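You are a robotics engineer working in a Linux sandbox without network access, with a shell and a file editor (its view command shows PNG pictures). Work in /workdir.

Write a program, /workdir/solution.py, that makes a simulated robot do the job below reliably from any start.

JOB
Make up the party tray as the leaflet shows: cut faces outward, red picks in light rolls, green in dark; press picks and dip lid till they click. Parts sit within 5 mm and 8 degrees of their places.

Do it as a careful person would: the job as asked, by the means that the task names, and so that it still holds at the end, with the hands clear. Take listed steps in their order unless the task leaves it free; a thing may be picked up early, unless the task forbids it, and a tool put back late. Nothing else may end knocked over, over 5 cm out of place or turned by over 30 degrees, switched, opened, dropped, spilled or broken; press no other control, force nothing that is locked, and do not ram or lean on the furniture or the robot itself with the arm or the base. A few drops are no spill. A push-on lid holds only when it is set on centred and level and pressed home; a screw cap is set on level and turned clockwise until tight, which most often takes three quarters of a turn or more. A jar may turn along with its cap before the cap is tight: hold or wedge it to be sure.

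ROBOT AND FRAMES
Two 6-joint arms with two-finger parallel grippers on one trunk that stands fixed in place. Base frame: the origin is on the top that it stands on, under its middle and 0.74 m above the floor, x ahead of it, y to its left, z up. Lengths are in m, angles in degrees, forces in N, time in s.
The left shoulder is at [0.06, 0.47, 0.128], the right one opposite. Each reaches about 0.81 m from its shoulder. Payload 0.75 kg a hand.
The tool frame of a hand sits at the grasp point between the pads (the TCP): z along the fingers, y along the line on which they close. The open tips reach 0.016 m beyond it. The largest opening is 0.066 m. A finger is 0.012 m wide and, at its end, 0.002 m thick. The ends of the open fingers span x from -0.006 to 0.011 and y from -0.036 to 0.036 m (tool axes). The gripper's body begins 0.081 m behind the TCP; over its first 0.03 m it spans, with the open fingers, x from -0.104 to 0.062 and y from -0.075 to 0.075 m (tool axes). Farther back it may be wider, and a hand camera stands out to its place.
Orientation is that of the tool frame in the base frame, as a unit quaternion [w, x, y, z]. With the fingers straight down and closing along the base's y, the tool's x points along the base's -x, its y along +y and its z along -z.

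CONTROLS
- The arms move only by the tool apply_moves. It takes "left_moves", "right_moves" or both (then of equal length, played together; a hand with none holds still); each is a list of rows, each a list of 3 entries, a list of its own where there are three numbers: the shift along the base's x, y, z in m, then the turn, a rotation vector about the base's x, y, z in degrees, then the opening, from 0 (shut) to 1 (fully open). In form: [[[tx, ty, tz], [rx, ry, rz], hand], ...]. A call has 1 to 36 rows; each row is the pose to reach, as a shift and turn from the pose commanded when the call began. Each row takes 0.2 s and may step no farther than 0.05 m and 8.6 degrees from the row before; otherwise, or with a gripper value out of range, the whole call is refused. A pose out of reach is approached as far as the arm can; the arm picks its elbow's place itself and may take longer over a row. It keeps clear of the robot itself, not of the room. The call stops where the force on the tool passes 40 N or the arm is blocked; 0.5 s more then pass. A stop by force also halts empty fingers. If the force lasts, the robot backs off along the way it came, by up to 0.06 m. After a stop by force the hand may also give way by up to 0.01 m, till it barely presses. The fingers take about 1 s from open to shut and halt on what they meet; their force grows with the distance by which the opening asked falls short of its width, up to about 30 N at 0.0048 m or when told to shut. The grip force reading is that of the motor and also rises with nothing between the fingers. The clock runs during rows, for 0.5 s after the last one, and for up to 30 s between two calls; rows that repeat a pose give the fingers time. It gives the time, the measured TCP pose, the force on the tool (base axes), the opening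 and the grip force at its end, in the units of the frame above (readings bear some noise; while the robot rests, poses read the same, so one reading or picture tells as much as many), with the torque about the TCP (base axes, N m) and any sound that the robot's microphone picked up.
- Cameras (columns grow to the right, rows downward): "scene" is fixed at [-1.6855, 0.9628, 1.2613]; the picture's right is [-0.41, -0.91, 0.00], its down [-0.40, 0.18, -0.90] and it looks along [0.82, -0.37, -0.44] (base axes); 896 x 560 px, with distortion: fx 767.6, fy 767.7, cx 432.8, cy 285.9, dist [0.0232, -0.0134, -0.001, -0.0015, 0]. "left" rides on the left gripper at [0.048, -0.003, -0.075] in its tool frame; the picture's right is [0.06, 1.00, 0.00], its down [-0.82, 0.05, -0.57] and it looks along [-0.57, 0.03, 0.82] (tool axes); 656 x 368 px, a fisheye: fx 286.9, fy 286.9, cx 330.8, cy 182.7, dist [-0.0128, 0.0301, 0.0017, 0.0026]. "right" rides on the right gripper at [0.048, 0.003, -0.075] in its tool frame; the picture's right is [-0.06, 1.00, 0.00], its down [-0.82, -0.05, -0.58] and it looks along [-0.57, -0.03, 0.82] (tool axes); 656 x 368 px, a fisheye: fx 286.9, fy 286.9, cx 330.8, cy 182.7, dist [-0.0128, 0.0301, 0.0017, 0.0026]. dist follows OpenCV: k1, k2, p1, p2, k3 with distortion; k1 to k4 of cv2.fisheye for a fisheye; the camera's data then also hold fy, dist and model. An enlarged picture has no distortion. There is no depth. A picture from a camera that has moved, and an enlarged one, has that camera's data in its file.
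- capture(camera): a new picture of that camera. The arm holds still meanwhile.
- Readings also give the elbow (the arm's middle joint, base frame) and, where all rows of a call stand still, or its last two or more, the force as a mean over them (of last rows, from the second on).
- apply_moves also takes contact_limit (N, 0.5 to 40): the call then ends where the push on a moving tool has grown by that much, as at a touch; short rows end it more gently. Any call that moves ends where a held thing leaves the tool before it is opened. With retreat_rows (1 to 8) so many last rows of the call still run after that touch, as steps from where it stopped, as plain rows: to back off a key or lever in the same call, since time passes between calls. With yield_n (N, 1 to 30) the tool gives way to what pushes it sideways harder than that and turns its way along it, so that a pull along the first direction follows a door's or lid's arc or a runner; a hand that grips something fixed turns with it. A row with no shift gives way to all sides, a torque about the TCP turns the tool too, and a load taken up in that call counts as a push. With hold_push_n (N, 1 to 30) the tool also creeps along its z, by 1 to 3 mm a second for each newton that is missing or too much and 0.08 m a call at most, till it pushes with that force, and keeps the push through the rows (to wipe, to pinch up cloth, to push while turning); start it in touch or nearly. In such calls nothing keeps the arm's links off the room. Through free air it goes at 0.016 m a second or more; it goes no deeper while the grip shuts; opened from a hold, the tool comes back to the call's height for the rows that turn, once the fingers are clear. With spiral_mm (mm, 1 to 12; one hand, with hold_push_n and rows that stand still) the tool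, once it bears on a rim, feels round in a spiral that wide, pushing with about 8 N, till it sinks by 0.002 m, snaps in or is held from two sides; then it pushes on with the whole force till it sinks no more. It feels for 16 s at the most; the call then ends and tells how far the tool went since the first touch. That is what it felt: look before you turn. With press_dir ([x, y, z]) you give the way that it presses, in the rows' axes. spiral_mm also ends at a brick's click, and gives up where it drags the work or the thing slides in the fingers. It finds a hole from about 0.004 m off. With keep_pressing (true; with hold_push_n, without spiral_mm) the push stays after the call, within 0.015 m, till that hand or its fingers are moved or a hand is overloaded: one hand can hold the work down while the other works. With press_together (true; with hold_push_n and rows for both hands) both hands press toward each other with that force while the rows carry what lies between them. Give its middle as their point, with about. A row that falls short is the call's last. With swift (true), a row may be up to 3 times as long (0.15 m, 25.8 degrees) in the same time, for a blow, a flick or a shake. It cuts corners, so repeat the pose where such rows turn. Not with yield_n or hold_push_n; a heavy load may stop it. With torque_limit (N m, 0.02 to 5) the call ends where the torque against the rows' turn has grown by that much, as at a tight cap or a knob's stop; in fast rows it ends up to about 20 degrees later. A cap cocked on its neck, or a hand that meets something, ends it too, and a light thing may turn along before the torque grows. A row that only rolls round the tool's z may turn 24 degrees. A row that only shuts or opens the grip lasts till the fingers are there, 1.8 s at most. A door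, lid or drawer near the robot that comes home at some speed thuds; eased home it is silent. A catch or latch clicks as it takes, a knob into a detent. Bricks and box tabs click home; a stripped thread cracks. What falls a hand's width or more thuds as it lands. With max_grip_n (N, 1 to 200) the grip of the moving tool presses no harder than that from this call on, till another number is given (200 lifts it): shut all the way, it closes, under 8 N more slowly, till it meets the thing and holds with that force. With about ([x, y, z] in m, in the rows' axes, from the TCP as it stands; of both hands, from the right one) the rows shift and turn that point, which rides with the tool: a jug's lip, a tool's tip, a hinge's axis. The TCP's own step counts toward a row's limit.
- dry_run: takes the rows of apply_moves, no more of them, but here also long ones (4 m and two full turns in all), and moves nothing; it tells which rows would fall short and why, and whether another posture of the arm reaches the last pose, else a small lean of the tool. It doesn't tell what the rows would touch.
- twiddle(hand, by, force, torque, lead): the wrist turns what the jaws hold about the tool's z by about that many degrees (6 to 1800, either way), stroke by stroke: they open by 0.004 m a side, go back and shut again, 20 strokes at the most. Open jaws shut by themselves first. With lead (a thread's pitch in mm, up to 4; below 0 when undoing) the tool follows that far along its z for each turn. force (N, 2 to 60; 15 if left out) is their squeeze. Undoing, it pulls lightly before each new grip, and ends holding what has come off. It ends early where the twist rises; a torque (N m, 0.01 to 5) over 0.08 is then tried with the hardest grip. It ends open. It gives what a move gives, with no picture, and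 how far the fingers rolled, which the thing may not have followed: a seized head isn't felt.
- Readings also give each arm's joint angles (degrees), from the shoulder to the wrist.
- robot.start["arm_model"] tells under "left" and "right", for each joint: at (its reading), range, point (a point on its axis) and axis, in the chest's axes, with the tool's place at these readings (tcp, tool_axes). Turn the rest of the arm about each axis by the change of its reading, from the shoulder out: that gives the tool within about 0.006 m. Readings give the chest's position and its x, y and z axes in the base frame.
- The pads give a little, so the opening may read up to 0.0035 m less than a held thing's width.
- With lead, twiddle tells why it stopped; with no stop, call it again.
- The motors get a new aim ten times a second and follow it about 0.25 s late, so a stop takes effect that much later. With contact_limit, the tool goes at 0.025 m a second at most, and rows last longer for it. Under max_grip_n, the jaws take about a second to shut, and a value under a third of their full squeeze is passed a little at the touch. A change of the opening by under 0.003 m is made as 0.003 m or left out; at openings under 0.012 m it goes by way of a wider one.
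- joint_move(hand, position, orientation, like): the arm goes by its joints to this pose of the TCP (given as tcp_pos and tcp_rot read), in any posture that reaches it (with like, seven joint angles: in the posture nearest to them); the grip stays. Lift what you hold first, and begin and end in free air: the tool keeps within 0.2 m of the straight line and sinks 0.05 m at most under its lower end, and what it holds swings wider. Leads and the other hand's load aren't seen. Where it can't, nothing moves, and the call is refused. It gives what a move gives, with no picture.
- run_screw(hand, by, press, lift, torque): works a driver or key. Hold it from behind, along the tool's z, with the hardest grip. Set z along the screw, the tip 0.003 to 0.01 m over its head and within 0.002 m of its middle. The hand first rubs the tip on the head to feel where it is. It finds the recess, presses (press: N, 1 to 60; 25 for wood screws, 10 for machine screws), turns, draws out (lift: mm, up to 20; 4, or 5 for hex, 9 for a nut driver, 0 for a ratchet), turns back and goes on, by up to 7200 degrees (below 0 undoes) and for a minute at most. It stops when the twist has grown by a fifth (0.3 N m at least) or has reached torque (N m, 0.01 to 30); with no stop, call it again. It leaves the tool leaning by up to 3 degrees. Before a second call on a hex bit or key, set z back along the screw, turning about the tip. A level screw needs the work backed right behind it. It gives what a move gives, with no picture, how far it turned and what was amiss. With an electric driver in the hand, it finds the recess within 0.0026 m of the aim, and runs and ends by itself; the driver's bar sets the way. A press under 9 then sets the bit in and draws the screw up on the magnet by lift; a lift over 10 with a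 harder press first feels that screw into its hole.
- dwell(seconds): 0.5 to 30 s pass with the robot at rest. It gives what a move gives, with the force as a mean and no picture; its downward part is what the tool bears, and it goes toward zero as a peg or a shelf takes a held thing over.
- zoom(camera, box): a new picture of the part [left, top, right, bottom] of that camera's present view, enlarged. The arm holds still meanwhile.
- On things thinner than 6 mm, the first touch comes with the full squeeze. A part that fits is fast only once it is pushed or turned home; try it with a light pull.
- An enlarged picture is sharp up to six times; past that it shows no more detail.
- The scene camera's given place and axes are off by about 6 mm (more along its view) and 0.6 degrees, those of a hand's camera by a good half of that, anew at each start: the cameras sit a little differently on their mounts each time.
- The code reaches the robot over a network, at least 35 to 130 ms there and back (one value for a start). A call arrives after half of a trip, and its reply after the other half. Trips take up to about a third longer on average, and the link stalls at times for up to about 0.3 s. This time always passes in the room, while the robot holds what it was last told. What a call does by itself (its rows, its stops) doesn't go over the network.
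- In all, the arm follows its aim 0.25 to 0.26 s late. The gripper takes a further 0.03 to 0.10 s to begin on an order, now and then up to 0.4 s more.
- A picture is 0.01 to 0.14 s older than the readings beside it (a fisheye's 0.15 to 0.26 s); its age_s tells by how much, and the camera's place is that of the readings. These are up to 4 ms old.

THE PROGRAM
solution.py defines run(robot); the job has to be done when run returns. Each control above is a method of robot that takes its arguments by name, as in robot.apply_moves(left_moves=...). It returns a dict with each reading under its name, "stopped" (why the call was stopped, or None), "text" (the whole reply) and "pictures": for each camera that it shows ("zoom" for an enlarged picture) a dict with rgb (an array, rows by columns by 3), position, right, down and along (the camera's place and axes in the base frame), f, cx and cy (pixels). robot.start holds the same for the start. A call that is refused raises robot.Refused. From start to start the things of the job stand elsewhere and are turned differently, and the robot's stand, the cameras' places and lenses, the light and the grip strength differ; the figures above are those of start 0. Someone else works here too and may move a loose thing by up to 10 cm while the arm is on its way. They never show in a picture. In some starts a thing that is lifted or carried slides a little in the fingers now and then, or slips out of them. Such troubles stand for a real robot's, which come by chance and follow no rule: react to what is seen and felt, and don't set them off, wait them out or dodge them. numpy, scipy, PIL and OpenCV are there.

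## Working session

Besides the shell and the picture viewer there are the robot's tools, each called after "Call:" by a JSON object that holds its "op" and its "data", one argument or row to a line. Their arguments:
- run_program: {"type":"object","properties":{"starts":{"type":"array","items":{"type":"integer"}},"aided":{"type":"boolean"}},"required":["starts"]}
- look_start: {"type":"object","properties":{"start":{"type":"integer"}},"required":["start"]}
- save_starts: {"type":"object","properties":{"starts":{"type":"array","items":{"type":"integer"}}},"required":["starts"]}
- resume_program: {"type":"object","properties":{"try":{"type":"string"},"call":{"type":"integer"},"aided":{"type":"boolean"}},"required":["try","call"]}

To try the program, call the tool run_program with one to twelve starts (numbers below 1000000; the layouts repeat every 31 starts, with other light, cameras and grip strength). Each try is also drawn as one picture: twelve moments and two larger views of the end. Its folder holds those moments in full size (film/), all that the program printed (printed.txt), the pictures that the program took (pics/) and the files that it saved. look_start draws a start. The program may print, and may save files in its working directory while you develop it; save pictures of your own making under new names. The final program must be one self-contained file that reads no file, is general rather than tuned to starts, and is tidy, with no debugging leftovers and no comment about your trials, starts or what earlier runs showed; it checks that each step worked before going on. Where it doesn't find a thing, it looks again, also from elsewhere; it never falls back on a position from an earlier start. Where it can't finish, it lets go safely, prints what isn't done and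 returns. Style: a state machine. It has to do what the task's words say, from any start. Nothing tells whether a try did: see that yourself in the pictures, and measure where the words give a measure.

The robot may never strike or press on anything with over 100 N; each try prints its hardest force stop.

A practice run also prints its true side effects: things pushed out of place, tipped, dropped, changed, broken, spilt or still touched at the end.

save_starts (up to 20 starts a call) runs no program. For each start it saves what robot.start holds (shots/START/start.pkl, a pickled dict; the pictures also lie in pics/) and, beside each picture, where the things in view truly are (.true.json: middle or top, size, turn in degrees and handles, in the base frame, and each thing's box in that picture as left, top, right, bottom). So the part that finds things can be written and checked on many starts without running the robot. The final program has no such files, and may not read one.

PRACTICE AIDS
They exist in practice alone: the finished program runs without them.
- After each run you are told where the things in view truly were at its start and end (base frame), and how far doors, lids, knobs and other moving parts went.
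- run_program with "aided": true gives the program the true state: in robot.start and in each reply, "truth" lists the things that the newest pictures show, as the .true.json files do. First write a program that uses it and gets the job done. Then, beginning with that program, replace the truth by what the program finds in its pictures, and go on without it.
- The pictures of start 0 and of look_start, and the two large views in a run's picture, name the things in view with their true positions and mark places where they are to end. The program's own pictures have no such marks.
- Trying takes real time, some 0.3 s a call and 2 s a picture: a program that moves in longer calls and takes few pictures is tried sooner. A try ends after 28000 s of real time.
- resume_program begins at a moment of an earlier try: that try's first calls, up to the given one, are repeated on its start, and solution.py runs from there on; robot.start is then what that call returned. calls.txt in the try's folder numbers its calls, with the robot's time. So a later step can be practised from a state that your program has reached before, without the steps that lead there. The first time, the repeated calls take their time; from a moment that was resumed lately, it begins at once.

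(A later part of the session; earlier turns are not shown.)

```bash
cd /workdir && cat src/80_job.py
```

```text
# ----------------------------------------------------------------- the job

class State(Enum):
    CALIBRATE = auto()
    SURVEY = auto()
    CHOOSE = auto()
    APPROACH = auto()
    GRASP = auto()
    CARRY = auto()
    LINE_UP = auto()
    SET_DOWN = auto()
    PRESS = auto()
    CHECK = auto()
    INSPECT = auto()
    RECOVER = auto()
    DONE = auto()
    GIVE_UP = auto()


class TrayMaker:
    """The state machine: each state is a method that gives the next state or raises Trouble."""

    # Poses of the left hand as x, y, z, yaw and lean; the right hand takes their mirror images.
    PARK = (0.26, 0.52, 0.26, 0, 0)
    SIDE_VIEWS = ((0.41, 0.49, 0.33, 40, 5), (0.41, 0.48, 0.33, 0, 20), (0.26, 0.50, 0.33, -100, 0))
    PLATTER_VIEWS = ((0.38, 0.05, 0.18, -100, 20), (0.40, 0.17, 0.29, -60, 0), (0.30, 0.20, 0.31, -20, 0),
                     (0.24, 0.08, 0.30, 40, 0), (0.26, 0.06, 0.18, -30, 40))
    ELSEWHERE = ((0, 0, 0, 0, 0), (-0.03, 0.05, -0.02, 12, 4), (0.02, 0.07, 0.01, -12, -4))
    TRIES_PER_PLACE = 6

    def __init__(self, robot):
        self.arms = Arm(robot, "left"), Arm(robot, "right")
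        self.table = Table()
        self.planner = Planner(self.table, self.arms)
        self.arm = self.move = self.goal = None
        self.part = self.place = None
        self.pictures, self.tours = [], 0
        self.inspected = set()
        self.setbacks, self.reason = Counter(), ""

    def run(self):
        state = State.CALIBRATE
        while state not in (State.DONE, State.GIVE_UP):
            try:
                state = getattr(self, state.name.lower())()
            except Trouble as trouble:
                state = self.setback(str(trouble), State.RECOVER)
        self.withdraw()
        if state is State.GIVE_UP:
            left = Counter(place.name for place in self.pending)
            print(f"Not done: {', '.join(f'{count} x {name}' for name, count in left.items()) or 'the last check'} ({self.reason}).")

    def setback(self, reason, state):
        """Go on to that state, unless too much has gone wrong without progress."""
        self.reason = reason
        self.setbacks[len(self.pending)] += 1
        return state if self.setbacks[len(self.pending)] < self.TRIES_PER_PLACE else State.GIVE_UP

    @property
    def pending(self):
        return [place for place in self.table.places if not place.done]

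    # Getting about

    def go(self, arm, pose):
        """Take an arm to a pose; the other one gets out of the way first."""
        if self.arm not in (None, arm):
            self.park(self.arm)
        self.arm = arm
        for q in self.planner.route(arm, pose):
            arm.swing(q)

    def park(self, arm):
        self.go(arm, arm.station(*self.PARK))

    def tour(self, arms, views):
        """Wide pictures from those views, shifted a little from one tour to the next."""
        shift, pictures = self.ELSEWHERE[self.tours % len(self.ELSEWHERE)], []
        self.tours += 1
        for arm in sorted(arms, key=lambda arm: arm is not self.arm):
            for view in views[::-1] if arm is self.arm and self.tours > 1 else views:
                pose = arm.station(*np.add(view, shift))
                self.go(arm, pose if arm.spare(pose) > 0 else arm.station(*view))
                pictures.append(arm.photograph(Arm.WIDE))
        return pictures

    def look_at_place(self):
        """A close picture; if the hand is at a place, the platter and what the place lies on are fitted in it."""
        picture = self.arm.photograph()
        if self.place:
            self.table.sight_platter(picture)
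            if isinstance(self.place.base, Roll):
                self.table.sight(self.place.base, [picture], 0.002, 0.0005, 0.01, 0.03)
        return picture

    def tool_goal(self, height=0.0):
        """The tool pose that puts the held part that high over its goal."""
        return shifted((self.place.pose if self.place else self.move.rest) @ self.goal, UP * height) @ inv(self.part.local)

    # The states

    def calibrate(self):
        for arm in self.arms:
            arm.open(Arm.OPEN)
            self.park(arm)
        self.arm = None
        pictures = self.tour(self.arms, self.SIDE_VIEWS + self.PLATTER_VIEWS)
        self.table.platter.pose = calibrate(self.table.platter, pictures)
        self.pictures = pictures
        return State.SURVEY

    def survey(self):
        table = self.table
        pictures, self.pictures = self.pictures or self.tour(self.arms, self.SIDE_VIEWS + self.PLATTER_VIEWS), []
        table.find_platter(pictures)
        table.find_fixtures(pictures)
        table.confirm(table.parts, pictures)
        for kind in (Roll, Cup, Pick, Lid):
            table.search(kind, pictures)
        table.rack_picks()
        table.assign()
        missing = [part.name for part in table.parts if part.local is None]
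        if missing and self.setbacks[len(self.pending)] < 2:
            return self.setback(f"the {missing[0]} is not found", State.SURVEY)
        return State.CHOOSE

    def choose(self):
        pending = self.pending
        if self.table.load:
            return State.CARRY
        if len(pending) in (6, 0) and len(pending) not in self.inspected:
            return State.INSPECT
        if not pending:
            return State.DONE
        places = [place for place in pending if place.name == pending[0].name]
        self.place = next((place for place in places if place.part and place.presses < 2), None)
        if self.place:
            self.part = self.place.part
            return State.PRESS
        self.move = self.planner.best_move(places)
        self.part, self.place = self.move.part, self.move.place
        return State.APPROACH

    def approach(self):
        arm, part, hold = self.move.arm, self.part, self.move.hold
        self.go(arm, backed(part.pose @ hold, Planner.BACK))
        arm.open(self.move.grip.opening * MM)
        planned, pictures = part.pose @ hold, [arm.photograph()]
        self.table.sight(part, pictures, 0.005, 0.003, 0.07, 0.1)
        change = between(planned, part.pose @ hold)
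        if norm(change[:3]) > 8 * MM or norm(change[3:]) > 10 * DEG:
            return self.setback(f"the {part.name} keeps moving", State.CHOOSE)
        arm.line(backed(part.pose @ hold, Planner.BACK / 2))
        arm.trim(backed(part.pose @ hold, Planner.BACK / 2), Arm.TIP, 1.2 * MM, 3 * MM, 2)
        self.table.sight(part, pictures + [arm.photograph()], 0.002, 0.002, 0.04, 0.05)
        return State.GRASP

    def grasp(self):
        arm, part, grip = self.arm, self.part, self.move.grip
        arm.line(part.pose @ self.move.hold, 0.03)
        arm.trim(part.pose @ self.move.hold, Arm.TIP, 1.2 * MM, 2 * MM, 3)
        for force in part.FORCES:
            arm.close(force)
        if abs(arm.width - grip.width * MM) > 0.004:
            raise Trouble(f"the fingers did not close on the {part.name} as they should")
        part.attach(arm)
        part.local = shifted(part.local, [0, -apply(part.local, UP * grip.height * MM)[1], 0])
        for place in self.table.places:
            if place is self.place or place.part is part:
                place.clear()
        arm.line(shifted(arm.pose, UP * part.RISE), 0.03)
        return State.CARRY

    def carry(self):
        arm, part = self.move.arm, self.part
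        if self.place and self.place.base is None:
            raise Trouble(f"what the {part.name} goes on is missing")
        pose = self.place.pose if self.place else self.move.rest
        goal = self.planner.goal(self.move, [pose])
        if goal is None:
            return self.put_aside()
        self.goal = inv(pose) @ goal
        over = next(self.planner.raised(arm, self.tool_goal(), [max(0.075 - goal[2, 3], part.RISE + 0.01), part.RISE]))
        self.go(arm, over)
        self.table.sight(part, [self.look_at_place()], 0.004, 0.004, 0.1, 0.04)
        goal = self.planner.goal(self.move, [self.place.pose if self.place else pose])
        if goal is None:
            return self.put_aside()
        self.goal = inv(self.place.pose if self.place else pose) @ goal
        return State.LINE_UP

    def put_aside(self):
        """The part sits in the hand so that it cannot go to its goal: choose a spot for a new grip."""
        part = self.part
        rests = self.planner.rests(part, self.table.relief(part), part.RESTS[not part.STANDS:])
        rest = self.planner.goal(self.move, rests) if rests else None
        if rest is None:
            raise Trouble(f"the {part.name} cannot be put down as it is held")
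        self.place, self.move = None, self.move._replace(place=None, rest=rest)
        return self.setback(f"the {part.name} has slid in the fingers", State.CARRY)

    def line_up(self):
        arm, part = self.arm, self.part
        self.go(arm, self.tool_goal(part.RISE))
        height, hub = part.SINK + 0.007, part.local[:3, 3]
        arm.line(self.tool_goal(height), 0.04)
        for leeway in part.LEEWAY * np.array([1, 1.2, 1.5, 2]):
            arm.trim(self.tool_goal(height), hub, 0.8 * leeway, 3 * MM, 2)
            self.table.sight(part, [self.look_at_place()], 0.002, 0.002, 0.04, 0.03)
            error = between(part.pose, self.tool_goal() @ part.local)
            if norm(error[:2]) < leeway and norm(error[3:]) < 2 * DEG * leeway / MM:
                return State.SET_DOWN
        return self.setback(f"the {part.name} cannot be lined up", State.CARRY)

    def set_down(self):
        arm, part = self.arm, self.part
        arm.clicked = False
        if not (self.place and isinstance(part, Pick)):
            arm.land(self.tool_goal())
        elif not self.stick_in():
            arm.line(self.tool_goal(part.RISE))
            return self.setback(f"the {part.name} does not slide into its hole", State.CARRY)
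        if self.place:
            self.place.clicked = arm.clicked
        self.let_go()
        return State.CHECK

    def stick_in(self):
        """Feed the pick into its hole and press it home; False if it meets something on the way."""
        arm, entered = self.arm, self.tool_goal(self.part.SINK - 0.008)
        if arm.land(entered) > 4.5 * MM:
            return False
        arm.trim(entered, Arm.TIP, MM, 5 * MM, 2)
        if arm.land(self.tool_goal()) > 0.01:
            return False
        if not arm.clicked:
            arm.press(Arm.TIP)
        return True

    def let_go(self):
        self.part.attach(self.place.base if self.place else None)
        self.arm.open(self.part.release(self.move.grip))

    def press(self):
        part, place = self.part, self.place
        arm, tool = self.planner.press(part)
        hold = inv(part.pose) @ tool
        self.go(arm, backed(tool, Planner.BACK))
        self.table.sight(part, [self.look_at_place()], 0.002, 0.002, 0.03, 0.03)
        arm.close(15)
        arm.line(shifted(part.pose @ hold, UP * 0.008))
        arm.trim(shifted(part.pose @ hold, UP * 0.008), Arm.TIP, 0.8 * MM, 3 * MM)
        arm.clicked = False
        place.presses += 1
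        arm.land(part.pose @ hold)
        arm.press(Arm.TIP)
        place.clicked = arm.clicked
        if place.clicked:
            part.pose = shifted(part.pose, UP * (place.pose[2, 3] - part.pose[2, 3]))
        arm.line(shifted(arm.pose, UP * 0.012))
        return State.CHECK if place.clicked else self.setback(f"the {part.name} does not click", State.CHECK)

    def check(self):
        arm, part, place = self.arm, self.part, self.place
        arm.retreat(0.04)
        if arm.opening == 0:
            arm.open(0.04)
        picture = self.look_at_place()
        self.table.sight(part, [picture], 0.003, 0.002, 0.06, 0.06)
        self.table.assign()
        if place and place.part is not part:
            return self.setback(f"the {part.name} does not sit in its place", State.CHOOSE)
        if place:
            place.checked = True
            if not part.PROUD:
                self.bed(part, place, [picture])
        return State.CHOOSE

    def bed(self, part, place, pictures):
        """Fit a seated part again, knowing that it stands flat on the platter."""
        seen = inv(place.pose) @ part.pose
        part.pose = place.pose @ frame(rz(heading(seen[:3, 0])), apply(seen, part.HUB) * [1, 1, 0])
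        self.table.sight(part, pictures, 0.002, 0.0003, 0.005, 0.04)

    def inspect(self):
        """Look the tray over from several sides: before the picks go in, and at the end."""
        stage, table = len(self.pending), self.table
        pictures = self.tour([self.arm], self.PLATTER_VIEWS)
        table.find_platter(pictures)
        table.confirm([place.part for place in table.places if place.part and not place.clicked], pictures)
        table.assign()
        if len(self.pending) > stage:
            raise Trouble(f"a {self.pending[0].name} is not in its place")
        self.inspected.add(stage)
        return State.CHOOSE

    def recover(self):
        """Free the hand, and find out anew where everything is."""
        load = self.table.load
        arm = load.base if load else self.arm
        if load and arm.width < (self.move.grip.width - 6) * MM:
            self.table.forget(load)
        if not self.table.load and arm.opening == 0:
            arm.open(min(arm.width + 0.014, Arm.OPEN))
        return State.SURVEY if self.table.platter.local is not None else State.CALIBRATE

    def withdraw(self):
        """Put down whatever is still held and take the hand away."""
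        with suppress(Trouble):
            if self.table.load:
                self.put_aside()
                self.goal = np.eye(4)
                self.go(self.move.arm, self.tool_goal(self.part.RISE))
                self.arm.land(self.tool_goal())
                self.let_go()
        with suppress(Trouble):
            self.park(self.arm)


def run(robot):
    TrayMaker(robot).run()
```

```bash
cd /workdir && cat src/50_arm.py src/70_planner.py
```

```text
# --------------------------------------------------------------------- arm

class Arm:
    """One arm: poses are true poses, corrected by what the calibration has found."""

    OPEN, TIP, EYE = 0.066, np.array([0.0038, 0.0, 0.0165]), np.array([0.048, 0.0, -0.075])
    NEAR, WIDE = [150, 0, 510, 200], [110, 0, 550, 120]
    TOUCH, STRETCH = 8, -4 * DEG

    def __init__(self, robot, side):
        self.robot, self.side = robot, side
        self.sign = 1 if side == "left" else -1
        self.links = Linkage(robot.start, side)
        self.offset = np.zeros(6)
        self.slack = np.zeros(6)
        self.opening = 1.0
        self.clicked = False
        self.balance = np.ones(3, np.float32)
        self.read(robot.start)
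        self.aim = self.q
        self.mount = inv(self.pose) @ camera_pose(robot.start["pictures"][side])

    @staticmethod
    def shape(width):
        """Points on the fingers, rail, motor mount, camera and wrist, in the tool frame."""
        z = np.r_[16.5, 13, np.arange(8, -82, -8)]
        back, front, thick = (np.interp(z, [-81, -28, -15, 16.5], sizes) for sizes in (
            [-25, -16.5, -12.5, -2], [25, 19, 16, 9.5], [42, 18, 12.5, 2.5]))
        finger = np.vstack([np.c_[back + (front - back) * x, thick * y, z] for x, y in lattice([0, 0.33, 0.67, 1], [0, 1])])
        body = (block(np.linspace(-35, 35, 7), np.linspace(-75, 75, 13), [-81]), block((-35, 0, 35), (-75, -40, 40, 75), [-125]),
                block(np.linspace(-104, -45, 6), np.linspace(-30, 30, 6), [-81]), block([-104], (-30, 0, 30), [-125]),
                block((30, 42, 54, 66), np.linspace(-25, 25, 6), [-66]), block([66], np.linspace(-25, 25, 6), (-83, -100)),
                circle(0.04, -0.16, 8)[0], circle(0.04, -0.2, 8)[0])
        return np.vstack([finger_points(finger, width, -1), finger_points(finger, width, 1), *body])

    def read(self, reply):
        """Merge the joint and pose readings into fine joint angles, and listen for a click."""
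        q = self.links.angles(reply[self.side + "_joint angles"])
        w, x, y, z = reply[self.side + "_tcp_rot"]
        pose = frame(Rotation.from_quat([x, y, z, w]).as_matrix(), reply[self.side + "_tcp_pos"])
        weight = np.repeat([1e4, 1400], 3)
        rows = np.vstack([self.links.jacobian(q) * weight[:, None], 1800 * np.eye(6)])
        error = np.r_[between(self.links.forward(q), pose) * weight, np.zeros(6)]
        self.q = q + np.linalg.lstsq(rows, error, rcond=None)[0]
        self.width = reply[self.side + "_gripper_width"]
        self.force = np.array(reply[self.side + "_force"])
        self.clicked |= bool(re.search(r"heard:.*(snap|click)", reply.get("text", "")))

    def pose_at(self, q):
        return self.links.forward(q + self.offset)

    @property
    def pose(self):
        return self.pose_at(self.q)

    def solve(self, pose):
        """Joint readings that put the tool at a pose, or at each of many."""
        return self.links.inverse(pose) - self.offset

    def spare(self, pose):
        """How far the joints stay from their limits at a pose; below 0 it is out of reach."""
        q = self.solve(pose)
        return np.minimum(q - Linkage.LOW, Linkage.HIGH - q).min(-1)

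    def station(self, x, y, z, yaw, lean):
        """A pose that is given for the left arm and mirrored for the right."""
        return frame(downward(self.sign * yaw * DEG, lean * DEG), [x, self.sign * y, z])

    def send(self, aims, **options):
        """Play a list of motor aims, one a row."""
        origin = self.links.forward(self.aim)
        steps = [between(origin, self.links.forward(aim)) for aim in aims]
        rows = [[step[:3].tolist(), (step[3:] / DEG).tolist(), self.opening] for step in steps]
        try:
            reply = self.robot.apply_moves(**{self.side + "_moves": rows}, **options)
        except self.robot.Refused as refusal:
            raise Trouble(f"the {self.side} arm refused a move: {refusal}") from refusal
        self.read(reply)
        self.aim = aims[-1]
        if reply["stopped"]:
            self.aim = self.q + self.links.sag_and_stick(self.q)[0]
            raise Stopped(f"the {self.side} arm stopped: {reply['stopped']}")

    def follow(self, path):
        """Run through joint positions, one a row, leading each motor by its sag and friction.

        The aim of a joint that stays goes to the middle of its dead band, where it does not slip.
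        A share of what the joints end up off is taken for a lasting error of the aim.
        """
        aims, last = [], self.q
        for q in path:
            sag, stick = self.links.sag_and_stick(q)
            self.slack = np.where(np.abs(q - last) > 0.002 * DEG, np.clip(self.slack + 40 * (q - last), -stick, stick), self.slack / 2)
            aims.append(q + sag + self.slack)
            last = q
        self.send(aims + aims[-1:])
        self.aim = self.aim + 0.3 * (self.q - last)

    def rows_between(self, a, b, speed):
        """How many rows it takes to swing from one joint position to another at that speed."""
        poses = self.links.forward(np.linspace(a, b, 9))
        steps = np.array([between(before, after) for before, after in zip(poses, poses[1:])])
        return 8 * max(norm(steps[:, :3]).max() / (0.2 * speed), norm(steps[:, 3:]).max() / (6 * DEG))

    def swing(self, goal, speed=0.16):
        """Go to joint positions along a straight line in joint space, easing in and out."""
        for left in range(int(np.ceil(self.rows_between(self.q, goal, speed) / 24 - 0.002)), 0, -1):
            start, end = self.q, self.q + (goal - self.q) / left
            count = int(np.ceil(self.rows_between(start, end, speed))) + 4
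            pace = np.minimum(1, np.minimum(np.arange(1, count + 1), np.arange(count, 0, -1)) / 3)
            self.follow([start + (end - start) * t for t in np.cumsum(pace) / pace.sum()])

    def line(self, goal, speed=0.05):
        """Move the tool in a straight line."""
        start = self.pose
        step = between(start, goal)
        count = int(np.clip(np.ceil(max(norm(step[:3]) / (0.2 * speed), norm(step[3:]) / (4 * DEG))), 2, 33))
        poses = np.array([nudged(start, step * t) for t in np.r_[np.arange(1, count) / count, 1 - 0.3 / count, 1]])
        if self.spare(poses).min() < min(self.STRETCH, self.spare(start)) - 2 * DEG:
            raise Trouble(f"the {self.side} arm cannot reach along its line")
        self.follow(self.solve(poses))

    def retreat(self, distance):
        """Draw back along the fingers by that much, or by as much of it as is in reach."""
        poses = backed(self.pose, np.linspace(distance, 0, 9)[:, None])
        self.line(poses[np.argmax(self.spare(poses) > self.STRETCH)])

    def trim(self, goal, point, within, height, tries=5):
        """Bring a point of the tool onto its goal, moving the sticky big joints only if need be."""
        for attempt in range(tries + 1):
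            pose = self.pose
            error = np.r_[apply(goal, point) - apply(pose, point), between(pose, goal)[3:]]
            there = norm(error[:2]) < within and abs(error[2]) < height and norm(error[3:]) < 1.2 * DEG
            if there or attempt == tries or self.force[2] > self.TOUCH:
                return error
            weight = 1 / np.array([within / 2, within / 2, height, 0.7 * DEG, 0.7 * DEG, 0.7 * DEG])
            jacobian = self.links.jacobian(self.q, point) * weight[:, None]
            free = np.ones(6, bool)
            for _ in range(2):
                step = np.zeros(6)
                rows = np.vstack([jacobian[:, free], np.diag(np.array([0.6, 1.0, 1.0, 0.3, 0.3, 0.3])[free]) / DEG])
                step[free] = np.linalg.lstsq(rows, np.r_[error * weight, np.zeros(free.sum())], rcond=None)[0]
                free = np.abs(step) > np.array([0.06, 0.08, 0.12, 0.04, 0.04, 0.2]) * DEG
            self.follow([self.q + step * t for t in (0.3, 0.6, 0.85, 1)])

    def land(self, goal):
        """Come down lightly onto a pose at which something is met; gives the height that is left."""
        self.line(shifted(goal, -UP * MM), 0.025)
        gap = self.pose[2, 3] - goal[2, 3]
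        if gap > MM and self.force[2] < self.TOUCH and not self.clicked:
            self.line(shifted(self.pose, -UP * min(gap + MM, 3 * MM)), 0.025)
        return self.pose[2, 3] - goal[2, 3]

    def press(self, point):
        """Push that point of the tool down, harder step by step until it clicks, and ease off again."""
        rest = self.aim
        per_newton = -self.links.jacobian(self.q, point)[2] / Linkage.STIFFNESS
        height = self.pose[2, 3]
        with suppress(Stopped):
            for force in range(5, 40, 4):
                if self.clicked or norm(self.force) > 36 or height - self.pose[2, 3] > 0.024:
                    break
                self.send(np.linspace(self.aim, rest + per_newton * force, 4)[[1, 2, 3, 3, 3]])
            self.send(np.linspace(self.aim, rest, 5)[1:])

    def open(self, width):
        if abs(width / self.OPEN - self.opening) > 0.01:
            self.opening = min(width / self.OPEN, 1.0)
            self.send([self.aim] * 3)

    def close(self, force):
        """Shut the fingers; they halt on what they meet and hold it with that force."""
        self.opening = 0.0
        self.send([self.aim] * 4, max_grip_n=force)

    def photograph(self, box=NEAR):
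        """An enlarged picture of part of the hand camera's view, once the picture has caught up."""
        time.sleep(0.25)
        data = self.robot.zoom(camera=self.side, box=box)["pictures"]["zoom"]
        return Picture(self, data["rgb"], data["f"], (data["cx"], data["cy"]))


# ---------------------------------------------------------------- planning

# One carry: the tool's pose in the part's frame, and the place or else the pose that the part goes to.
Move = namedtuple("Move", "cost arm part grip hold place rest")


class Planner:
    """Chooses grips, goals and routes that keep the joints in range and the hand clear of things."""

    BACK, FLIGHT = 0.05, 0.085
    TIGHT = np.array([np.inf, 6, 3, 1.5, 0.7, 0.2, 0, 0])
    CRAMPED = np.array([1000, 100, 40, 20, 8, 3, 1, 0])

    def __init__(self, table, arms):
        self.table, self.arms = table, arms

    def rate(self, arm, relief, tools, opening, rise, stretch=0.0):
        """What it costs to work at each tool pose, coming along the fingers or from that far above."""
        cost = np.full(tools.shape[:-2], np.inf)
        able = tools[..., 2, 2] < -0.55
        tools = tools[able]
        poses = np.stack([tools, backed(tools, self.BACK / 2), backed(tools, self.BACK), shifted(tools, UP * rise)], 1)
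        spare, shape = arm.spare(poses).min(1), arm.shape(opening)
        room = np.zeros(len(tools), int)
        room[spare > stretch] = relief.room(apply(poses[spare > stretch, :3], shape), ramp(-shape[:, 2], -0.013, 0.03)).min(1)
        lean = np.pi - tilt_of(tools)
        cost[able] = self.TIGHT[room] + 3 * ramp(-spare, -12 * DEG, 0) ** 2 + (lean / (40 * DEG)) ** 2
        return cost

    def ways(self, arm, relief, part, pose, letting_go):
        """The cost of holding a part at a pose for each grip, spin and lean, and the holds themselves."""
        spins = frame(rz(part.SPINS + (heading(pose[2]) if len(part.SPINS) > 2 else 0)))
        holds = np.array([spins[:, None] @ part.holds(grip) for grip in part.GRIPS])
        costs = [self.rate(arm, relief, pose @ hold, part.release(grip) if letting_go else grip.opening * MM, part.RISE)
                 + (grip.cost + part.awkward(hold[0])) / 2 for grip, hold in zip(part.GRIPS, holds)]
        return np.array(costs), holds

    def carries(self, part, pose, goals, relief):
        """The cheapest carry by each arm from a pose to each goal, which is a place or a pose."""
        moves = []
        for arm in self.arms:
            take, holds = self.ways(arm, relief, part, pose, False)
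            for goal in goals if np.isfinite(take).any() else ():
                place, rest = (goal, None) if isinstance(goal, Place) else (None, goal)
                total = take + self.ways(arm, relief, part, goal.pose if place else rest, True)[0].min(1, keepdims=True)
                best = np.unravel_index(total.argmin(), total.shape)
                if np.isfinite(total[best]):
                    moves.append(Move(total[best], arm, part, part.GRIPS[best[0]], holds[best], place, rest))
        return sorted(moves, key=lambda move: move.cost)

    def rests(self, part, relief, rests):
        """Poses on level, free spots where a part can be put down to be gripped anew."""
        spots = lattice(np.arange(0.13, 0.42, 0.02), np.arange(-0.44, 0.45, 0.02), [0])
        spots[:, 2] = relief.under(spots)
        around = relief.under(spots[:, None] + circle(0.03, 0, 16)[0], 0.024) - spots[:, None, 2]
        near = relief.under(spots[:, None] + circle(0.04, 0, 16)[0]) - spots[:, None, 2]
        spots = list(spots[(spots[:, 2] < 0.011) & (around.max(1) < MM) & (near.min(1) > -MM)])
        chosen = []
        for spot in sorted(spots, key=lambda spot: norm(spot - [0.15, 0, 0])):
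            if len(chosen) < 5 and all(norm(spot - other) > 0.08 for other in chosen):
                chosen.append(spot)
        return [part.resting(rz(turn) @ rest, spot) for spot in chosen for rest, count in rests
                for turn in turns(count) * part.period(rest)]

    def regrips(self, part, places, relief):
        """First halves of the ways to bring a part to one of the places with a stop in between."""
        pose = part.lifted(relief)
        if tilt_of(pose) > 120 * DEG:
            return self.carries(part, pose, self.rests(part, relief, part.RESTS[1:2]), relief)[:1]
        firsts = {}
        for move in self.carries(part, pose, self.rests(part, relief, part.RESTS[:1]), relief) if part.STANDS else ():
            firsts.setdefault(move.rest.tobytes(), move)
        return [first._replace(cost=first.cost + second.cost + 2.5) for first in list(firsts.values())[:16]
                for second in self.carries(part, first.rest, places, relief)[:1]]

    def best_move(self, places):
        """The cheapest way to go on with those places, which all take the same kind of part."""
        seated = [place.part for place in self.table.places if place not in places]
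        reliefs = {part: self.table.relief(part) for part in self.table.found if part.name == places[0].name and part not in seated}
        moves = [move for part, relief in reliefs.items() for move in self.carries(part, part.lifted(relief), places, relief)]
        if min((move.cost for move in moves), default=np.inf) > 3.2:
            moves += [move for part, relief in reliefs.items() for move in self.regrips(part, places, relief)]
        if not moves:
            raise Trouble(f"no {places[0].name} is found that can be gripped and put in its place")
        return min(moves, key=lambda move: move.cost)

    def goal(self, move, poses):
        """Of those poses and their spins, the one that suits the part as it sits in the hand, or None.

        The part is tilted a little if the hand cannot get there otherwise.
        """
        part, relief = move.part, self.table.relief(move.part)
        for leans in (np.eye(3)[None], tilts(2 * DEG, 8), tilts(4 * DEG, 8)):
            goals = (np.array(poses)[:, None, None] @ frame(leans)[:, None] @ frame(rz(part.SPINS))).reshape(-1, 4, 4)
            cost = self.rate(move.arm, relief, goals @ inv(part.local), part.release(move.grip), part.RISE, Arm.STRETCH / 2)
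            if np.isfinite(cost).any():
                return goals[cost.argmin()]
        return None

    def press(self, part):
        """The arm and the pose with which shut fingertips best press on top of a part."""
        tools = part.pose @ frame(rz(turns(24)))[:, None] @ part.holds(Grip(0, part.HEIGHT / MM, Arm.TIP[2] / MM, 0, 0, 0))
        relief = self.table.relief(part)
        costs = np.array([self.rate(arm, relief, tools, 0, 0.01) for arm in self.arms]) + 10 * (1 + tools[..., 2, 2])
        if not np.isfinite(costs).any():
            raise Trouble(f"the {part.name} is out of reach of a press")
        best = np.unravel_index(costs.argmin(), costs.shape)
        return self.arms[best[0]], tools[best[1:]]

    @staticmethod
    def raised(arm, pose, heights):
        """For each height that can be reached, the pose lifted by it and drawn in no more than need be."""
        inward = unit((arm.links.shoulder - pose[:3, 3]) * [1, 1, 0])
        for height in heights:
            poses = shifted(pose, UP * height + np.arange(0, 0.13, 0.015)[:, None] * inward)
            yield from poses[arm.spare(poses) > Arm.STRETCH / 2][:1]

    def route(self, arm, goal):
        """Joint positions that lead to a pose, well above everything while the hand travels."""
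        load = next((part for part in self.table.parts if part.base is arm), None)
        relief = self.table.relief(load)
        points = np.vstack([arm.shape(arm.width)] + ([apply(load.local, load.corners)] if load else []))

        def strain(a, b):
            path = apply(arm.pose_at(np.linspace(a, b, 2 + int(arm.rows_between(a, b, 0.06)))), points)
            low = ramp(-path[1:, :, 2].min(1), -self.FLIGHT, 0.02 - self.FLIGHT)
            steps = np.diff(path, axis=0)
            travel = np.maximum(norm(steps[..., :2]) - 0.25 * np.abs(steps[..., 2]), 0).max(1)
            return np.sum(0.5 + self.CRAMPED[relief.room(path[1:])] + 2000 * low * travel)

        start, end = arm.q, arm.solve(goal)
        outs, ins = ([q] + [arm.solve(pose) for pose in self.raised(arm, arm.pose_at(q), (0.03, 0.06, 0.1, 0.15))] for q in (start, end))
        leaving = [0] + [2 + strain(start, q) for q in outs[1:]]
        arriving = [0] + [2 + strain(q, end) for q in ins[1:]]
        cost, out, in_ = min((leaving[a] + strain(outs[a], ins[b]) + arriving[b], a, b) for a, b in product(range(len(outs)), range(len(ins))))
        if cost > 4 * self.CRAMPED[0]:
            raise Trouble(f"the {arm.side} arm finds no free way")
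        return outs[out:out + 1] * (out > 0) + ins[in_:in_ + 1] * (in_ > 0) + [end]
```

```bash
cd /workdir && cat src/45_parts.py src/60_table.py
```

```text
# ------------------------------------------------------------------- parts

# A way to hold a part: the turn of the fingers about its z in degrees, and in mm the height on the
# part that meets the pads, how far down the fingers that is, the opening before and while it is held.
Grip = namedtuple("Grip", "turn height depth opening width cost")


class Part(Thing):
    """A loose thing; its pose has the origin in the middle of its underside, with z up.

    RESTS are the ways in which it can lie, upright first, each with the number of turns on the
    table that look different. SPINS are the turns about its own z that leave it the same.
    SINK is how deep it goes into its place, PROUD how much of that may be left to a press, RISE how
    far it is lifted straight up and LEEWAY how closely it has to be lined up.
    """

    RESTS = ((np.eye(3), 1),)
    SPINS, STANDS = turns(36), True
    SINK, PROUD, RISE, LEEWAY = 0.007, 0.0, 0.025, 0.0014

    def __init__(self, name):
        super().__init__(name)
        self.corners = np.vstack(self.PIECES)
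        self.planes = ConvexHull(self.body).equations

    @property
    def held(self):
        return isinstance(self.base, Arm)

    @property
    def body(self):
        """Corners of the part, without anything that sticks into other things."""
        return self.corners

    def contains(self, points):
        """Whether any of the points lies well inside the part."""
        return (apply(inv(self.pose), points) @ self.planes[:, :3].T + self.planes[:, 3]).max(1).min() < -4 * MM

    def resting(self, rotation, spot):
        """The pose in which the part, turned so, lies on a level floor with its hub over the spot."""
        return frame(rotation, spot - rotation @ self.HUB * [1, 1, 0] - UP * (self.corners @ rotation[2]).min())

    def lifted(self, relief):
        """The pose, raised a little if it seems to reach into what the part lies on."""
        body = apply(self.pose, self.body)
        return shifted(self.pose, UP * np.clip(np.max(relief.under(body) - body[:, 2]), 0, 4 * MM))

    def period(self, rest):
        """The share of a full turn on the table after which the part, lying so, looks the same."""
        return 0.5 if len(self.SPINS) == 2 and abs(rest[2, 2]) > 0.99 else 1

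    @staticmethod
    def release(grip):
        """The opening with which the fingers let go."""
        return min((grip.width + 14) * MM, Arm.OPEN)

    def holds(self, grip):
        """Tool poses in the part's frame for a grip, one for each lean about the line of closing."""
        rotations = downward(grip.turn * DEG, turns(72))
        return frame(rotations, UP * grip.height * MM - rotations @ [Arm.TIP[0], 0, grip.depth * MM])

    def awkward(self, holds):
        """What each of those holds costs, whatever the pose of the part."""
        return np.zeros(len(holds))

    def guesses(self, spot, relief):
        """Poses with the hub at the spot, for each way to lie and each turn."""
        for rest, count in self.RESTS:
            for turn in turns(count) * self.period(rest):
                yield frame(rz(turn) @ rest, spot - rz(turn) @ rest @ self.HUB)

    def variants(self, pose, relief):
        """The pose itself, and the same tilted a little about the hub to each side."""
        hub = frame(position=self.HUB)
        return [pose, *(pose @ hub @ frame(tilts(11 * DEG, 4)) @ inv(hub))]

    def spread(self, pose, shift, height, tilt, turn):
        """A spread for a fit; a round part is never turned about its own axis."""
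        return [shift, shift, height, tilt, tilt, turn if len(self.SPINS) == 2 else 1e-4]

    def contour(self, pose, picture, count):
        return picture.contour([apply(pose, piece) for piece in self.PIECES], count)

    @staticmethod
    def faces(pose, picture, point, normal):
        """How squarely a face is turned to the camera: 1 head on, 0 edge on."""
        return unit(picture.eye - apply(pose, point)) @ pose[:3, :3] @ normal

    def identify(self, pose, masks):
        """The name of the part of this shape that has the colour seen at that pose."""
        return self.name

    @staticmethod
    def mean_over(points, masks, image):
        """The mean of an image of each picture over the points that the masks show."""
        shown = [(picture.read(image(picture), points), picture.read(mask, points)) for picture, mask in masks.items()]
        return sum((values * seen).sum() for values, seen in shown) / max(sum(int(seen.sum()) for _, seen in shown), 1)


class Roll(Part):
    """A sandwich portion: crust along x, cut faces along y, a hole in its top."""

    HEIGHT, HUB = 0.056, UP * 0.028
    SPINS, FORCES, SQUASH = turns(2), (4, 6), 0.0065
    GRIPS = Grip(0, 38, 8, 66, 44.5, 0), Grip(0, 38, 8, 58, 44.5, 0.8), Grip(90, 29, 8, 66, 50, 1.5)
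    RESTS = ((np.eye(3), 6), (ry(np.pi / 2), 12), (rx(np.pi / 2), 12), (rx(np.pi), 6))
    CRUMB = ((25.6, 36), (25, 39.3), (23.1, 43.8), (19.9, 47.5), (15, 50.4), (7.8, 52), (0, 52.4))
    PIECES = (extruded(((20, 0), (24, 2.2), (26.8, 8), (28.1, 17), (28.1, 33.5), (27.1, 40), (25, 45.3), (21.5, 49.9),
                        (16.2, 53.4), (8.5, 55.5), (0, 56)), 24.5),)

    def spots(self, overhead):
        maps = overhead.patches(lambda picture: ramp(picture.tint(0, 2), 0.22, 0.42), [0.04], 0.022)
        return [spot - UP * 0.006 for spot in overhead.peaks(maps, 0.5, 0.025, 10)]

    def identify(self, pose, masks):
        crown = apply(pose, block((-13, -9, 9, 13), (-16, -8, 8, 16), (54.5,)))
        views = {picture: mask for picture, mask in masks.items() if self.faces(pose, picture, UP * self.HEIGHT, UP) > 0.15}
        if not views:
            crown, views = apply(pose, block((-13, -9, 9, 13), (-16, -8, 8, 16), (0,))), masks
        warm, yellow = (self.mean_over(crown, views, lambda picture: picture.tint(more, 2)) for more in (0, 1))
        return None if warm < 0.3 else "light roll" if yellow > 0.57 * warm else "dark roll"

    def hole(self, pose, picture, reach, mask):
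        """Edges of the hole, sought round the patch of the crust that stands out most."""
        offsets, scale = np.arange(-11, 11.1, 0.5) * MM, picture.scale(apply(pose, UP * self.HEIGHT))
        crust = lattice(offsets, offsets, [0.0555]).reshape(len(offsets), -1, 3)
        patch = np.log(picture.read(picture.colour, apply(pose, crust)) + 8)
        odd = cv2.blur(norm(patch - np.median(patch, (0, 1))), (13, 13)) * (norm(crust[..., :2]) < 3 * reach / scale)
        sought = reach > picture.f / 170 and picture.read(mask, apply(pose, crust)).all()
        shift = crust.reshape(-1, 3)[odd.argmax()] * [1, 1, 0] * sought
        ring = self.line(pose @ frame(position=shift), picture, *circle(0.0046, 0.0559, 20))
        rows = picture.edges(picture.grey, *ring, min(reach, 2.5 * MM * scale), 1, 0.015, mask)
        rows[:, :3] -= pose[:3, :3] @ shift
        return rows

    def match(self, pose, picture, reach, mask):
        if self.base is picture.arm:
            squeezed = np.abs(picture.tool[:3, 1] @ pose[:3, :3]) > 0.7
            pose = pose @ frame(np.diag(1 - squeezed * self.SQUASH / np.ptp(self.corners, axis=0)))
        near = min(reach, 4 * MM * picture.scale(pose[:3, 3]))
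        image, sign = (picture.warm, -1) if reach > near else (picture.vivid if reach > picture.f / 170 else picture.colour, 0)
        rows = [picture.edges(image, *self.contour(pose, picture, 70), reach, sign, 0.05, mask)]
        if self.faces(pose, picture, UP * self.HEIGHT, UP) > 0.4:
            rows.append(self.hole(pose, picture, reach, mask))
        for side in (-1, 1):
            if self.faces(pose, picture, [0, side * 0.025, 0.045], [0, side, 0]) > 0.2:
                arc = extruded(self.CRUMB, 24.4)[1::2] * [1, side, 1]
                arc = np.vstack([arc[::2], arc[-3::-2]])
                outward = np.cross(unit(np.diff(arc, axis=0)), [0, 1, 0])
                seen = self.line(pose, picture, (arc[1:] + arc[:-1]) / 2, outward, np.array([0, 1, 0]))
                rows.append(picture.edges(picture.grey, *seen, near, -1, 0.02, mask))
            if self.faces(pose, picture, [side * 0.028, 0, 0.034], [side, 0, 0.1]) > 0.1:
                lettuce = block([side * 28.2], np.linspace(-22, 22, 10), [33.8])
                seen = self.line(pose, picture, lettuce, UP, np.array([1, 0, 0]))
                rows.append(picture.edges(picture.green, *seen, reach, -1, 0.04, mask))
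        return np.vstack(rows)


class Cup(Part):
    HEIGHT, HUB = 0.040, UP * 0.022
    GRIPS, FORCES = (Grip(0, 35, 8, 66, 50.2, 0),), (8,)
    RESTS = ((np.eye(3), 1), (ry(81 * DEG), 10), (rx(np.pi), 1))
    PIECES = (turned((20.1, 0), (25.1, 32)), turned((25.9, 32.3), (25.9, 39.5), (25.4, 40)))

    def spots(self, overhead):
        dip = overhead.patches(lambda picture: ramp(picture.tint(1, 2), 0.8, 1.1), [0.04], 0.016)
        return ([spot - UP * 0.012 for spot in overhead.peaks(dip, 0.2, 0.02, 3)]
                + list(overhead.peaks(overhead.rings([0.027], 0.018, 0.032), 0.04, 0.02, 11)))

    def match(self, pose, picture, reach, mask):
        rows = [picture.edges(picture.colour, *self.contour(pose, picture, 50), reach, 0, 0.03, mask)]
        if self.faces(pose, picture, UP * self.HEIGHT, UP) > 0.2:
            rows.append(picture.edges(picture.blue, *self.line(pose, picture, *circle(0.0235, self.HEIGHT, 50)), reach, 1, 0.05, mask))
        return np.vstack(rows)


class Lid(Part):
    HEIGHT, HUB, PROUD, LEEWAY = 0.010, UP * 0.005, 0.002, 0.001
    GRIPS, FORCES = (Grip(0, 2, 16.5, 66, 56.8, 0), Grip(0, 4, 16.5, 66, 56.8, 0.5)), (10,)
    PIECES = (turned((29, 0), (28.8, 9), (28, 10)),)
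    UNDERSIDE = turned((28.5, 0), (22, 6.5))

    def settled(self, spot, relief):
        """The lowest pose at a spot that keeps the lid's underside on top of what lies there."""
        poses = frame(tilts(np.arange(28) * DEG, 36), spot)
        points = apply(poses, self.UNDERSIDE)
        lifts = (relief.under(points) - points[..., 2]).max(1)
        return shifted(poses[lifts.argmin()], UP * lifts.min())

    def guesses(self, spot, relief):
        """A picture hardly shows how a flat lid is tilted, so that is taken from what it lies on."""
        poses = [self.settled(near, relief) for near in (spot, *(spot + circle(0.004, 0, 6)[0]))]
        return [pose for k, pose in enumerate(poses) if not any(np.allclose(pose[2], other[2], atol=0.002) for other in poses[:k])]

    def variants(self, pose, relief):
        return super().variants(pose, relief) if self.held else self.guesses(pose[:3, 3], relief)

    def spread(self, pose, shift, height, tilt, turn):
        return super().spread(pose, shift, min(height, 0.002), min(tilt, 0.015), turn)

    def spots(self, overhead):
        return list(overhead.peaks(overhead.rings([0.006, 0.014, 0.024, 0.036, 0.048, 0.064], 0.025, 0.032), 0.04, 0.025, 12))

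    def identify(self, pose, masks):
        top = apply(pose, circle(0.018, self.HEIGHT, 12)[0])
        tone = self.mean_over(top, masks, lambda picture: picture.grey / np.median(picture.grey[picture.clear > 0]))
        return self.name if tone > 0.7 and self.mean_over(top, masks, lambda picture: picture.tint(0, 2)) < 0.3 else None

    def match(self, pose, picture, reach, mask):
        points, pixels, normals = self.contour(pose, picture, 60)
        skirt = apply(inv(pose), points)[:, 2] < 0.005
        near = min(reach, 2 * MM * picture.scale(pose[:3, 3]))
        top = self.line(pose, picture, *circle(0.0285, 0.0095, 70))
        return np.vstack([picture.edges(picture.colour, *top, reach, 0, 0.012, mask),
                          picture.edges(picture.colour, points[skirt], pixels[skirt], normals[skirt], near, 0, 0.03, mask)])


class Pick(Part):
    HEIGHT, HUB, STANDS = 0.072, UP * 0.0628, False
    SINK, PROUD, RISE = 0.0295, 0.022, 0.04
    GRIPS, FORCES = (Grip(0, 63, 11, 34, 11.7, 0), Grip(0, 63, 14.5, 26, 11.7, 1.5)), (25,)
    RESTS = ((np.eye(3), 1), (ry(85 * DEG), 20))
    PIECES = (turned((3.2, 53), (6.3, 56.7), (6.3, 69), (3.7, 72)), turned((0.5, 0), (1.4, 5), (1.4, 53)))

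    @property
    def body(self):
        return self.PIECES[0]

    def awkward(self, holds):
        """The bead hides the point from a camera that looks down the shaft."""
        return 3 * ramp(-norm(apply(holds, Arm.EYE)[:, :2]), -0.035, -0.015)

    @staticmethod
    def redness(picture):
        """1 on a red bead, -1 on a green one."""
        return ramp(picture.tint(0, 1), 0.6, 0.9) - ramp(picture.tint(1, 0), 0.3, 0.55)

    def spots(self, overhead):
        maps = overhead.patches(lambda picture: np.abs(self.redness(picture)), np.arange(0.007, 0.125, 0.011), 0.005)
        return list(overhead.peaks(maps, 0.3, 0.005, 12))

    def identify(self, pose, masks):
        redness = self.mean_over(apply(pose, block((-2, 2), (-2, 2), (60, 66))), masks, self.redness)
        return None if abs(redness) < 0.4 else "red pick" if redness > 0 else "green pick"

    def variants(self, pose, relief):
        return [pose] if self.stuck_in(pose) else super().variants(pose, relief)

    def stuck_in(self, pose):
        return tilt_of(pose) < 20 * DEG and not self.held

    def spread(self, pose, shift, height, tilt, turn):
        return super().spread(pose, shift, height, min(tilt, 0.01) if self.stuck_in(pose) else tilt, turn)

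    def match(self, pose, picture, reach, mask):
        points, pixels, normals = self.contour(pose, picture, 50)
        shown = apply(inv(pose), points)[:, 2] > (0.033 if self.stuck_in(pose) else -1)
        return picture.edges(picture.colour, points[shown], pixels[shown], normals[shown], reach, 0, 0.04, mask)


# --------------------------------------------------------------- the table

class Place:
    """Where a part belongs: on the platter, or on the part that fills another place."""

    def __init__(self, name, under, local):
        self.name, self.under, self.local = name, under, local
        self.clear()

    def clear(self):
        self.part, self.checked, self.clicked, self.presses = None, False, False, 0

    @property
    def base(self):
        return self.under.part if isinstance(self.under, Place) else self.under

    @property
    def pose(self):
        return self.base.pose @ self.local

    @property
    def done(self):
        return self.part is not None and (self.clicked or not self.part.PROUD)

    def is_filled_by(self, part):
        """Whether the part sits here, or would with a press; one that passed a close check has more leeway."""
        if part.name != self.name or self.base is None or part.held:
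            return False
        seen, leeway = inv(self.pose) @ part.pose, 1.5 if self.checked else 1
        off = apply(seen, part.HUB) - part.HUB
        turn = heading(np.abs(seen[:3, 0])) if len(part.SPINS) == 2 else 0
        return (norm(off[:2]) < 4.5 * MM * leeway and off[2] < 3 * MM * leeway + part.PROUD
                and max(tilt_of(seen), turn) < (13 if self.clicked else 6.5) * DEG)


class Table:
    """What is known of the things on the table; a thing that has not been found has no pose."""

    ROBOT = (turned((55, 0), (55, 900)), *(piece + [0.05, y, 0] for y in (-0.47, 0.47) for piece in (
        turned((115, 0), (115, 25)), turned((80, 0), (80, 200)))))

    def __init__(self):
        self.platter = Platter("platter")
        self.rack, self.board, self.leaflet = RackBoard("board with the picks"), Board("board"), Leaflet("leaflet")
        self.parts = [Cup("dip cup"), Lid("dip lid")] + [kind(name) for kind, name in (
            (Roll, "light roll"), (Roll, "dark roll"), (Pick, "red pick"), (Pick, "green pick")) for _ in range(3)]
        self.places = self.leaflet_steps()
        self.mirages = []

    def leaflet_steps(self):
        """All places in the order of the leaflet; the far pocket takes a dark roll."""
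        ring = Place("dip cup", self.platter, frame(position=UP * Platter.FLOOR))
        pocket = frame(rz(np.pi / 2), [Platter.POCKET, 0, Platter.FLOOR])
        light, dark = ([Place(name, self.platter, frame(rz(turn + first)) @ pocket) for turn in turns(3)]
                       for name, first in (("light roll", np.pi), ("dark roll", 0)))
        picks = [Place(name, roll, frame(position=UP * (Roll.HEIGHT - Pick.SINK)))
                 for name, rolls in (("red pick", light), ("green pick", dark)) for roll in rolls]
        return [ring, Place("dip lid", ring, frame(position=UP * (Cup.HEIGHT - Lid.SINK))), *light, *dark, *picks]

    @property
    def found(self):
        return [part for part in self.parts if part.local is not None]

    @property
    def load(self):
        """The part that is in a hand, if any."""
        return next((part for part in self.parts if part.held), None)

    def forget(self, part):
        for other in self.parts:
            if part in (other, other.base):
                other.base = other.local = None

    def assign(self):
        """Note which part fills which place."""
        for place in self.places:
            place.part = next((part for part in self.found if place.is_filled_by(part)), None)
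            if place.part:
                place.part.attach(place.base)

    def relief(self, without=None):
        """The heights of all things, but for one part and what is stuck in it."""
        things = [thing for thing in (self.platter, self.rack, self.board, self.leaflet) if thing.local is not None]
        things += [part for part in self.found if without is None or without not in (part, part.base)]
        return Relief([*self.ROBOT, *(solid for thing in things for solid in thing.solids())])

    def mask(self, picture, thing=None):
        """What the picture may show of a thing: all but the fingers and the parts in front of it."""
        hidden = np.zeros_like(picture.clear)
        for part in self.found:
            pose = picture.tool @ part.local if part.base is picture.arm else part.pose
            behind = isinstance(thing, Part) and part.base is not thing and (
                norm(apply(pose, part.HUB) - picture.eye) > norm(thing.centre - picture.eye))
            if part is not thing and not behind and picture.depth(apply(pose, part.HUB)) > 0.04:
                for piece in part.PIECES:
                    hidden |= picture.outline(apply(pose, piece))
        return picture.clear & (cv2.dilate(hidden, np.ones((7, 7))) == 0)

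    def masks(self, pictures, thing=None):
        return {picture: self.mask(picture, thing) for picture in pictures}

    # From afar

    @staticmethod
    def best_views(pictures, spot, count=4):
        """The pictures that show most of what lies round a spot."""
        ring = spot + circle(0.025, 0, 8)[0]
        worth = {picture: picture.read(picture.clear, ring).mean() ** 2 / norm(spot - picture.eye) for picture in pictures}
        return [picture for picture in sorted(worth, key=worth.get)[::-1][:count] if worth[picture] > 0.8]

    def find_fixtures(self, pictures):
        masks, step = self.masks(pictures), 0.008
        places = lattice(np.arange(0.26, 0.45, step), np.arange(0.18, 0.46, step), np.arange(-15, 16, 3) * DEG)
        self.rack.locate(masks, np.vstack([places, places * [1, -1, 1]]))
        self.board.locate(masks, places * [1, -np.sign(self.rack.centre[1]), 1])
        self.leaflet.locate(masks, lattice(np.arange(0.5, 0.64, step), np.arange(-0.16, 0.16, step), np.arange(-9, 10, 3) * DEG))

    def find_platter(self, pictures):
        masks = self.masks(self.best_views(pictures, self.platter.centre, 5))
        fit = self.platter.find(masks, self.platter.level, [0.02, 0.02, 0.002, 0.002, 0.002, 0.2])
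        if fit.share < 0.4:
            raise Trouble("the platter is not seen")
        self.platter.pose = fit.pose

    def merit(self, part, fit):
        """The share of a fit, raised if it is upright, lowered if it has few edges or a close look belied it."""
        belied = sum(kind is type(part) and norm(apply(pose, part.HUB) - apply(fit.pose, part.HUB)) < 0.01 and
                     pose[2, :3] @ fit.pose[2, :3] > 0.8 for kind, pose in self.mirages)
        return fit.share * ramp(fit.count, -400, 200) + 0.12 * (tilt_of(fit.pose) < 30 * DEG) - 0.2 * belied

    def polish(self, part, pictures, guesses):
        """The best fit of a part from guesses near it; it gets the part's name if it is good."""
        part.pose = guesses[0]
        masks = self.masks(self.best_views(pictures, part.centre), part)
        fits = [part.fit(guess, masks, (6, 4, 3, 2.5, 2), part.spread(guess, 0.005, 0.004, 0.1, 0.15), 0.8) for guess in guesses]
        fit = max(fits, key=lambda fit: self.merit(part, fit))
        fit.name = part.identify(fit.pose, masks) if fit.share > 0.55 and fit.count > 70 else None
        return fit

    def explain(self, part, spot, pictures, relief, again=True):
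        """The pose in which a missing part best explains what is seen at a spot."""
        guesses = list(part.guesses(spot, relief))
        part.pose = guesses[0]
        masks = self.masks(self.best_views(pictures, spot, 3), part)
        fits = [part.fit(guess, masks, (20, 14, 9, 6, 4), part.spread(guess, 0.012, 0.007, 0.3, 0.4), 1.0) for guess in guesses]
        fits.sort(key=lambda fit: -fit.share)
        upright = [fit for fit in fits[3:] if tilt_of(fit.pose) < 30 * DEG]
        fits = [self.polish(part, pictures, [fit.pose for fit in fits[:3] + upright[:2]])]
        if fits[0].share > 0.45:
            fits = [self.polish(part, pictures, part.variants(fits[0].pose, relief))]
            if again and self.merit(part, fits[0]) < 0.9:
                fits.append(self.explain(part, apply(fits[0].pose, part.HUB), pictures, relief, False))
        part.pose = None
        return max(fits, key=lambda fit: self.merit(part, fit))

    def is_possible(self, part, pose):
        """Whether a part at that pose rests on something and is not inside another part."""
        corners, points = apply(pose, part.corners), apply(pose, np.vstack([part.body, part.HUB]))
        gap = np.min(corners[:, 2] - self.relief(part).under(corners, 0.016))
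        return gap < 0.009 and not any(other.contains(points) for other in self.found if other is not part)

    def identify(self, missing, spots, pictures):
        """Give poses to those of the missing parts that are seen at the spots."""
        sample, relief = missing[0], self.relief()
        fits = [self.explain(sample, spot, pictures, relief) for spot in spots]
        for fit in sorted(fits, key=lambda fit: -self.merit(sample, fit)):
            part = next((part for part in missing if part.name == fit.name and part.local is None), None)
            if part and self.is_possible(part, fit.pose):
                part.pose = fit.pose
        return [part for part in missing if part.local is None]

    def search(self, kind, pictures):
        """Look for the missing parts of that kind: picks in the rack, then anywhere while some turn up."""
        missing = [part for part in self.parts if isinstance(part, kind) and part.local is None]
        if missing and kind is Pick:
            holes = apply(self.rack.pose, RackBoard.HOLES + Pick.HUB)
            free = [hole for hole in holes if all(norm(hole - part.centre) > 0.015 for part in self.found)]
            missing = self.identify(missing, free, pictures)
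        while missing:
            spots = missing[0].spots(Overhead(self.masks(pictures), self.relief()))
            spots += [apply(place.pose, kind.HUB) for place in self.places
                      if kind.PROUD and place.base and any(place.name == part.name for part in missing)]
            before, missing = missing, self.identify(missing, spots, pictures)
            if missing == before:
                return

    def confirm(self, parts, pictures):
        """Fit those parts anew, and forget each that is in view but not where it was."""
        for part in sorted(parts, key=lambda part: not isinstance(part, Lid)):
            covered = any(isinstance(other, Lid) and other.base is part for other in self.parts)
            if part.local is not None and not part.held and not covered:
                fit = self.polish(part, pictures, part.variants(part.pose, self.relief(part)))
                if fit.name == part.name:
                    part.pose = fit.pose
                elif fit.share < 0.7 or fit.count > 70:
                    self.forget(part)

    def rack_picks(self):
        """A pick that stands in the rack is placed better by its hole than by its own edges."""
        for part, hole in product(self.found, apply(self.rack.pose, RackBoard.HOLES)):
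            if isinstance(part, Pick) and part.stuck_in(part.pose) and norm((part.centre - hole)[:2]) < 0.012:
                part.pose = frame(position=hole)

    # From close by

    def sight(self, part, pictures, shift, height, tilt, turn):
        """Fit a part that is in plain view, allowing for those errors; a loose one that is not seen is forgotten."""
        masks, range_ = self.masks(pictures, part), norm(part.centre - pictures[-1].eye)
        reaches = [reach for reach in (24, 16, 10, 6, 4, 2.5, 2) if reach < max(800 * shift / range_, 5)]

        def fitted(guesses):
            return [part.fit(guess, masks, reaches, part.spread(guess, shift, height, tilt, turn), 0.9) for guess in guesses]

        fits = fitted(part.variants(part.pose, self.relief(part)) if tilt > 0.05 else [part.pose])
        if part.held:
            fits += fitted(shifted(part.pose, -UP * np.arange(0.003, 4 * height, 0.004)[:, None]))
        if max(fit.share for fit in fits) < 0.75:
            fits += fitted(shifted(part.pose, lattice((-shift, shift), (-shift, shift), (-2 * height, 0, 2 * height))))
        fit = max(fits, key=lambda fit: fit.share + 0.07 * (fit is fits[0]))
        if fit.share < 0.5:
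            if not part.held:
                self.mirages.append((type(part), part.pose))
                self.forget(part)
            raise Trouble(f"the {part.name} is not seen where it should be")
        part.pose = fit.pose

    def sight_platter(self, picture):
        """Fit the platter from several guesses, as one wall is easily taken for its neighbour."""
        masks, spread = self.masks([picture]), [0.002] * 3 + [0.004, 0.004, 0.02]
        fit = self.platter.fit(self.platter.level, masks, (5, 3, 2), spread, 0.7)
        for size in (1.5 * MM, 3 * MM):
            guesses = shifted(self.platter.level, lattice(*[(-size, 0, size)] * 3)[::2]) if fit.share < 0.93 else ()
            fit = max([fit] + [self.platter.fit(guess, masks, (3, 2, 1.5), spread, 0.7) for guess in guesses], key=lambda fit: fit.share)
        if fit.share < 0.5:
            raise Trouble("the platter is not seen where it was")
        self.platter.pose = fit.pose
```

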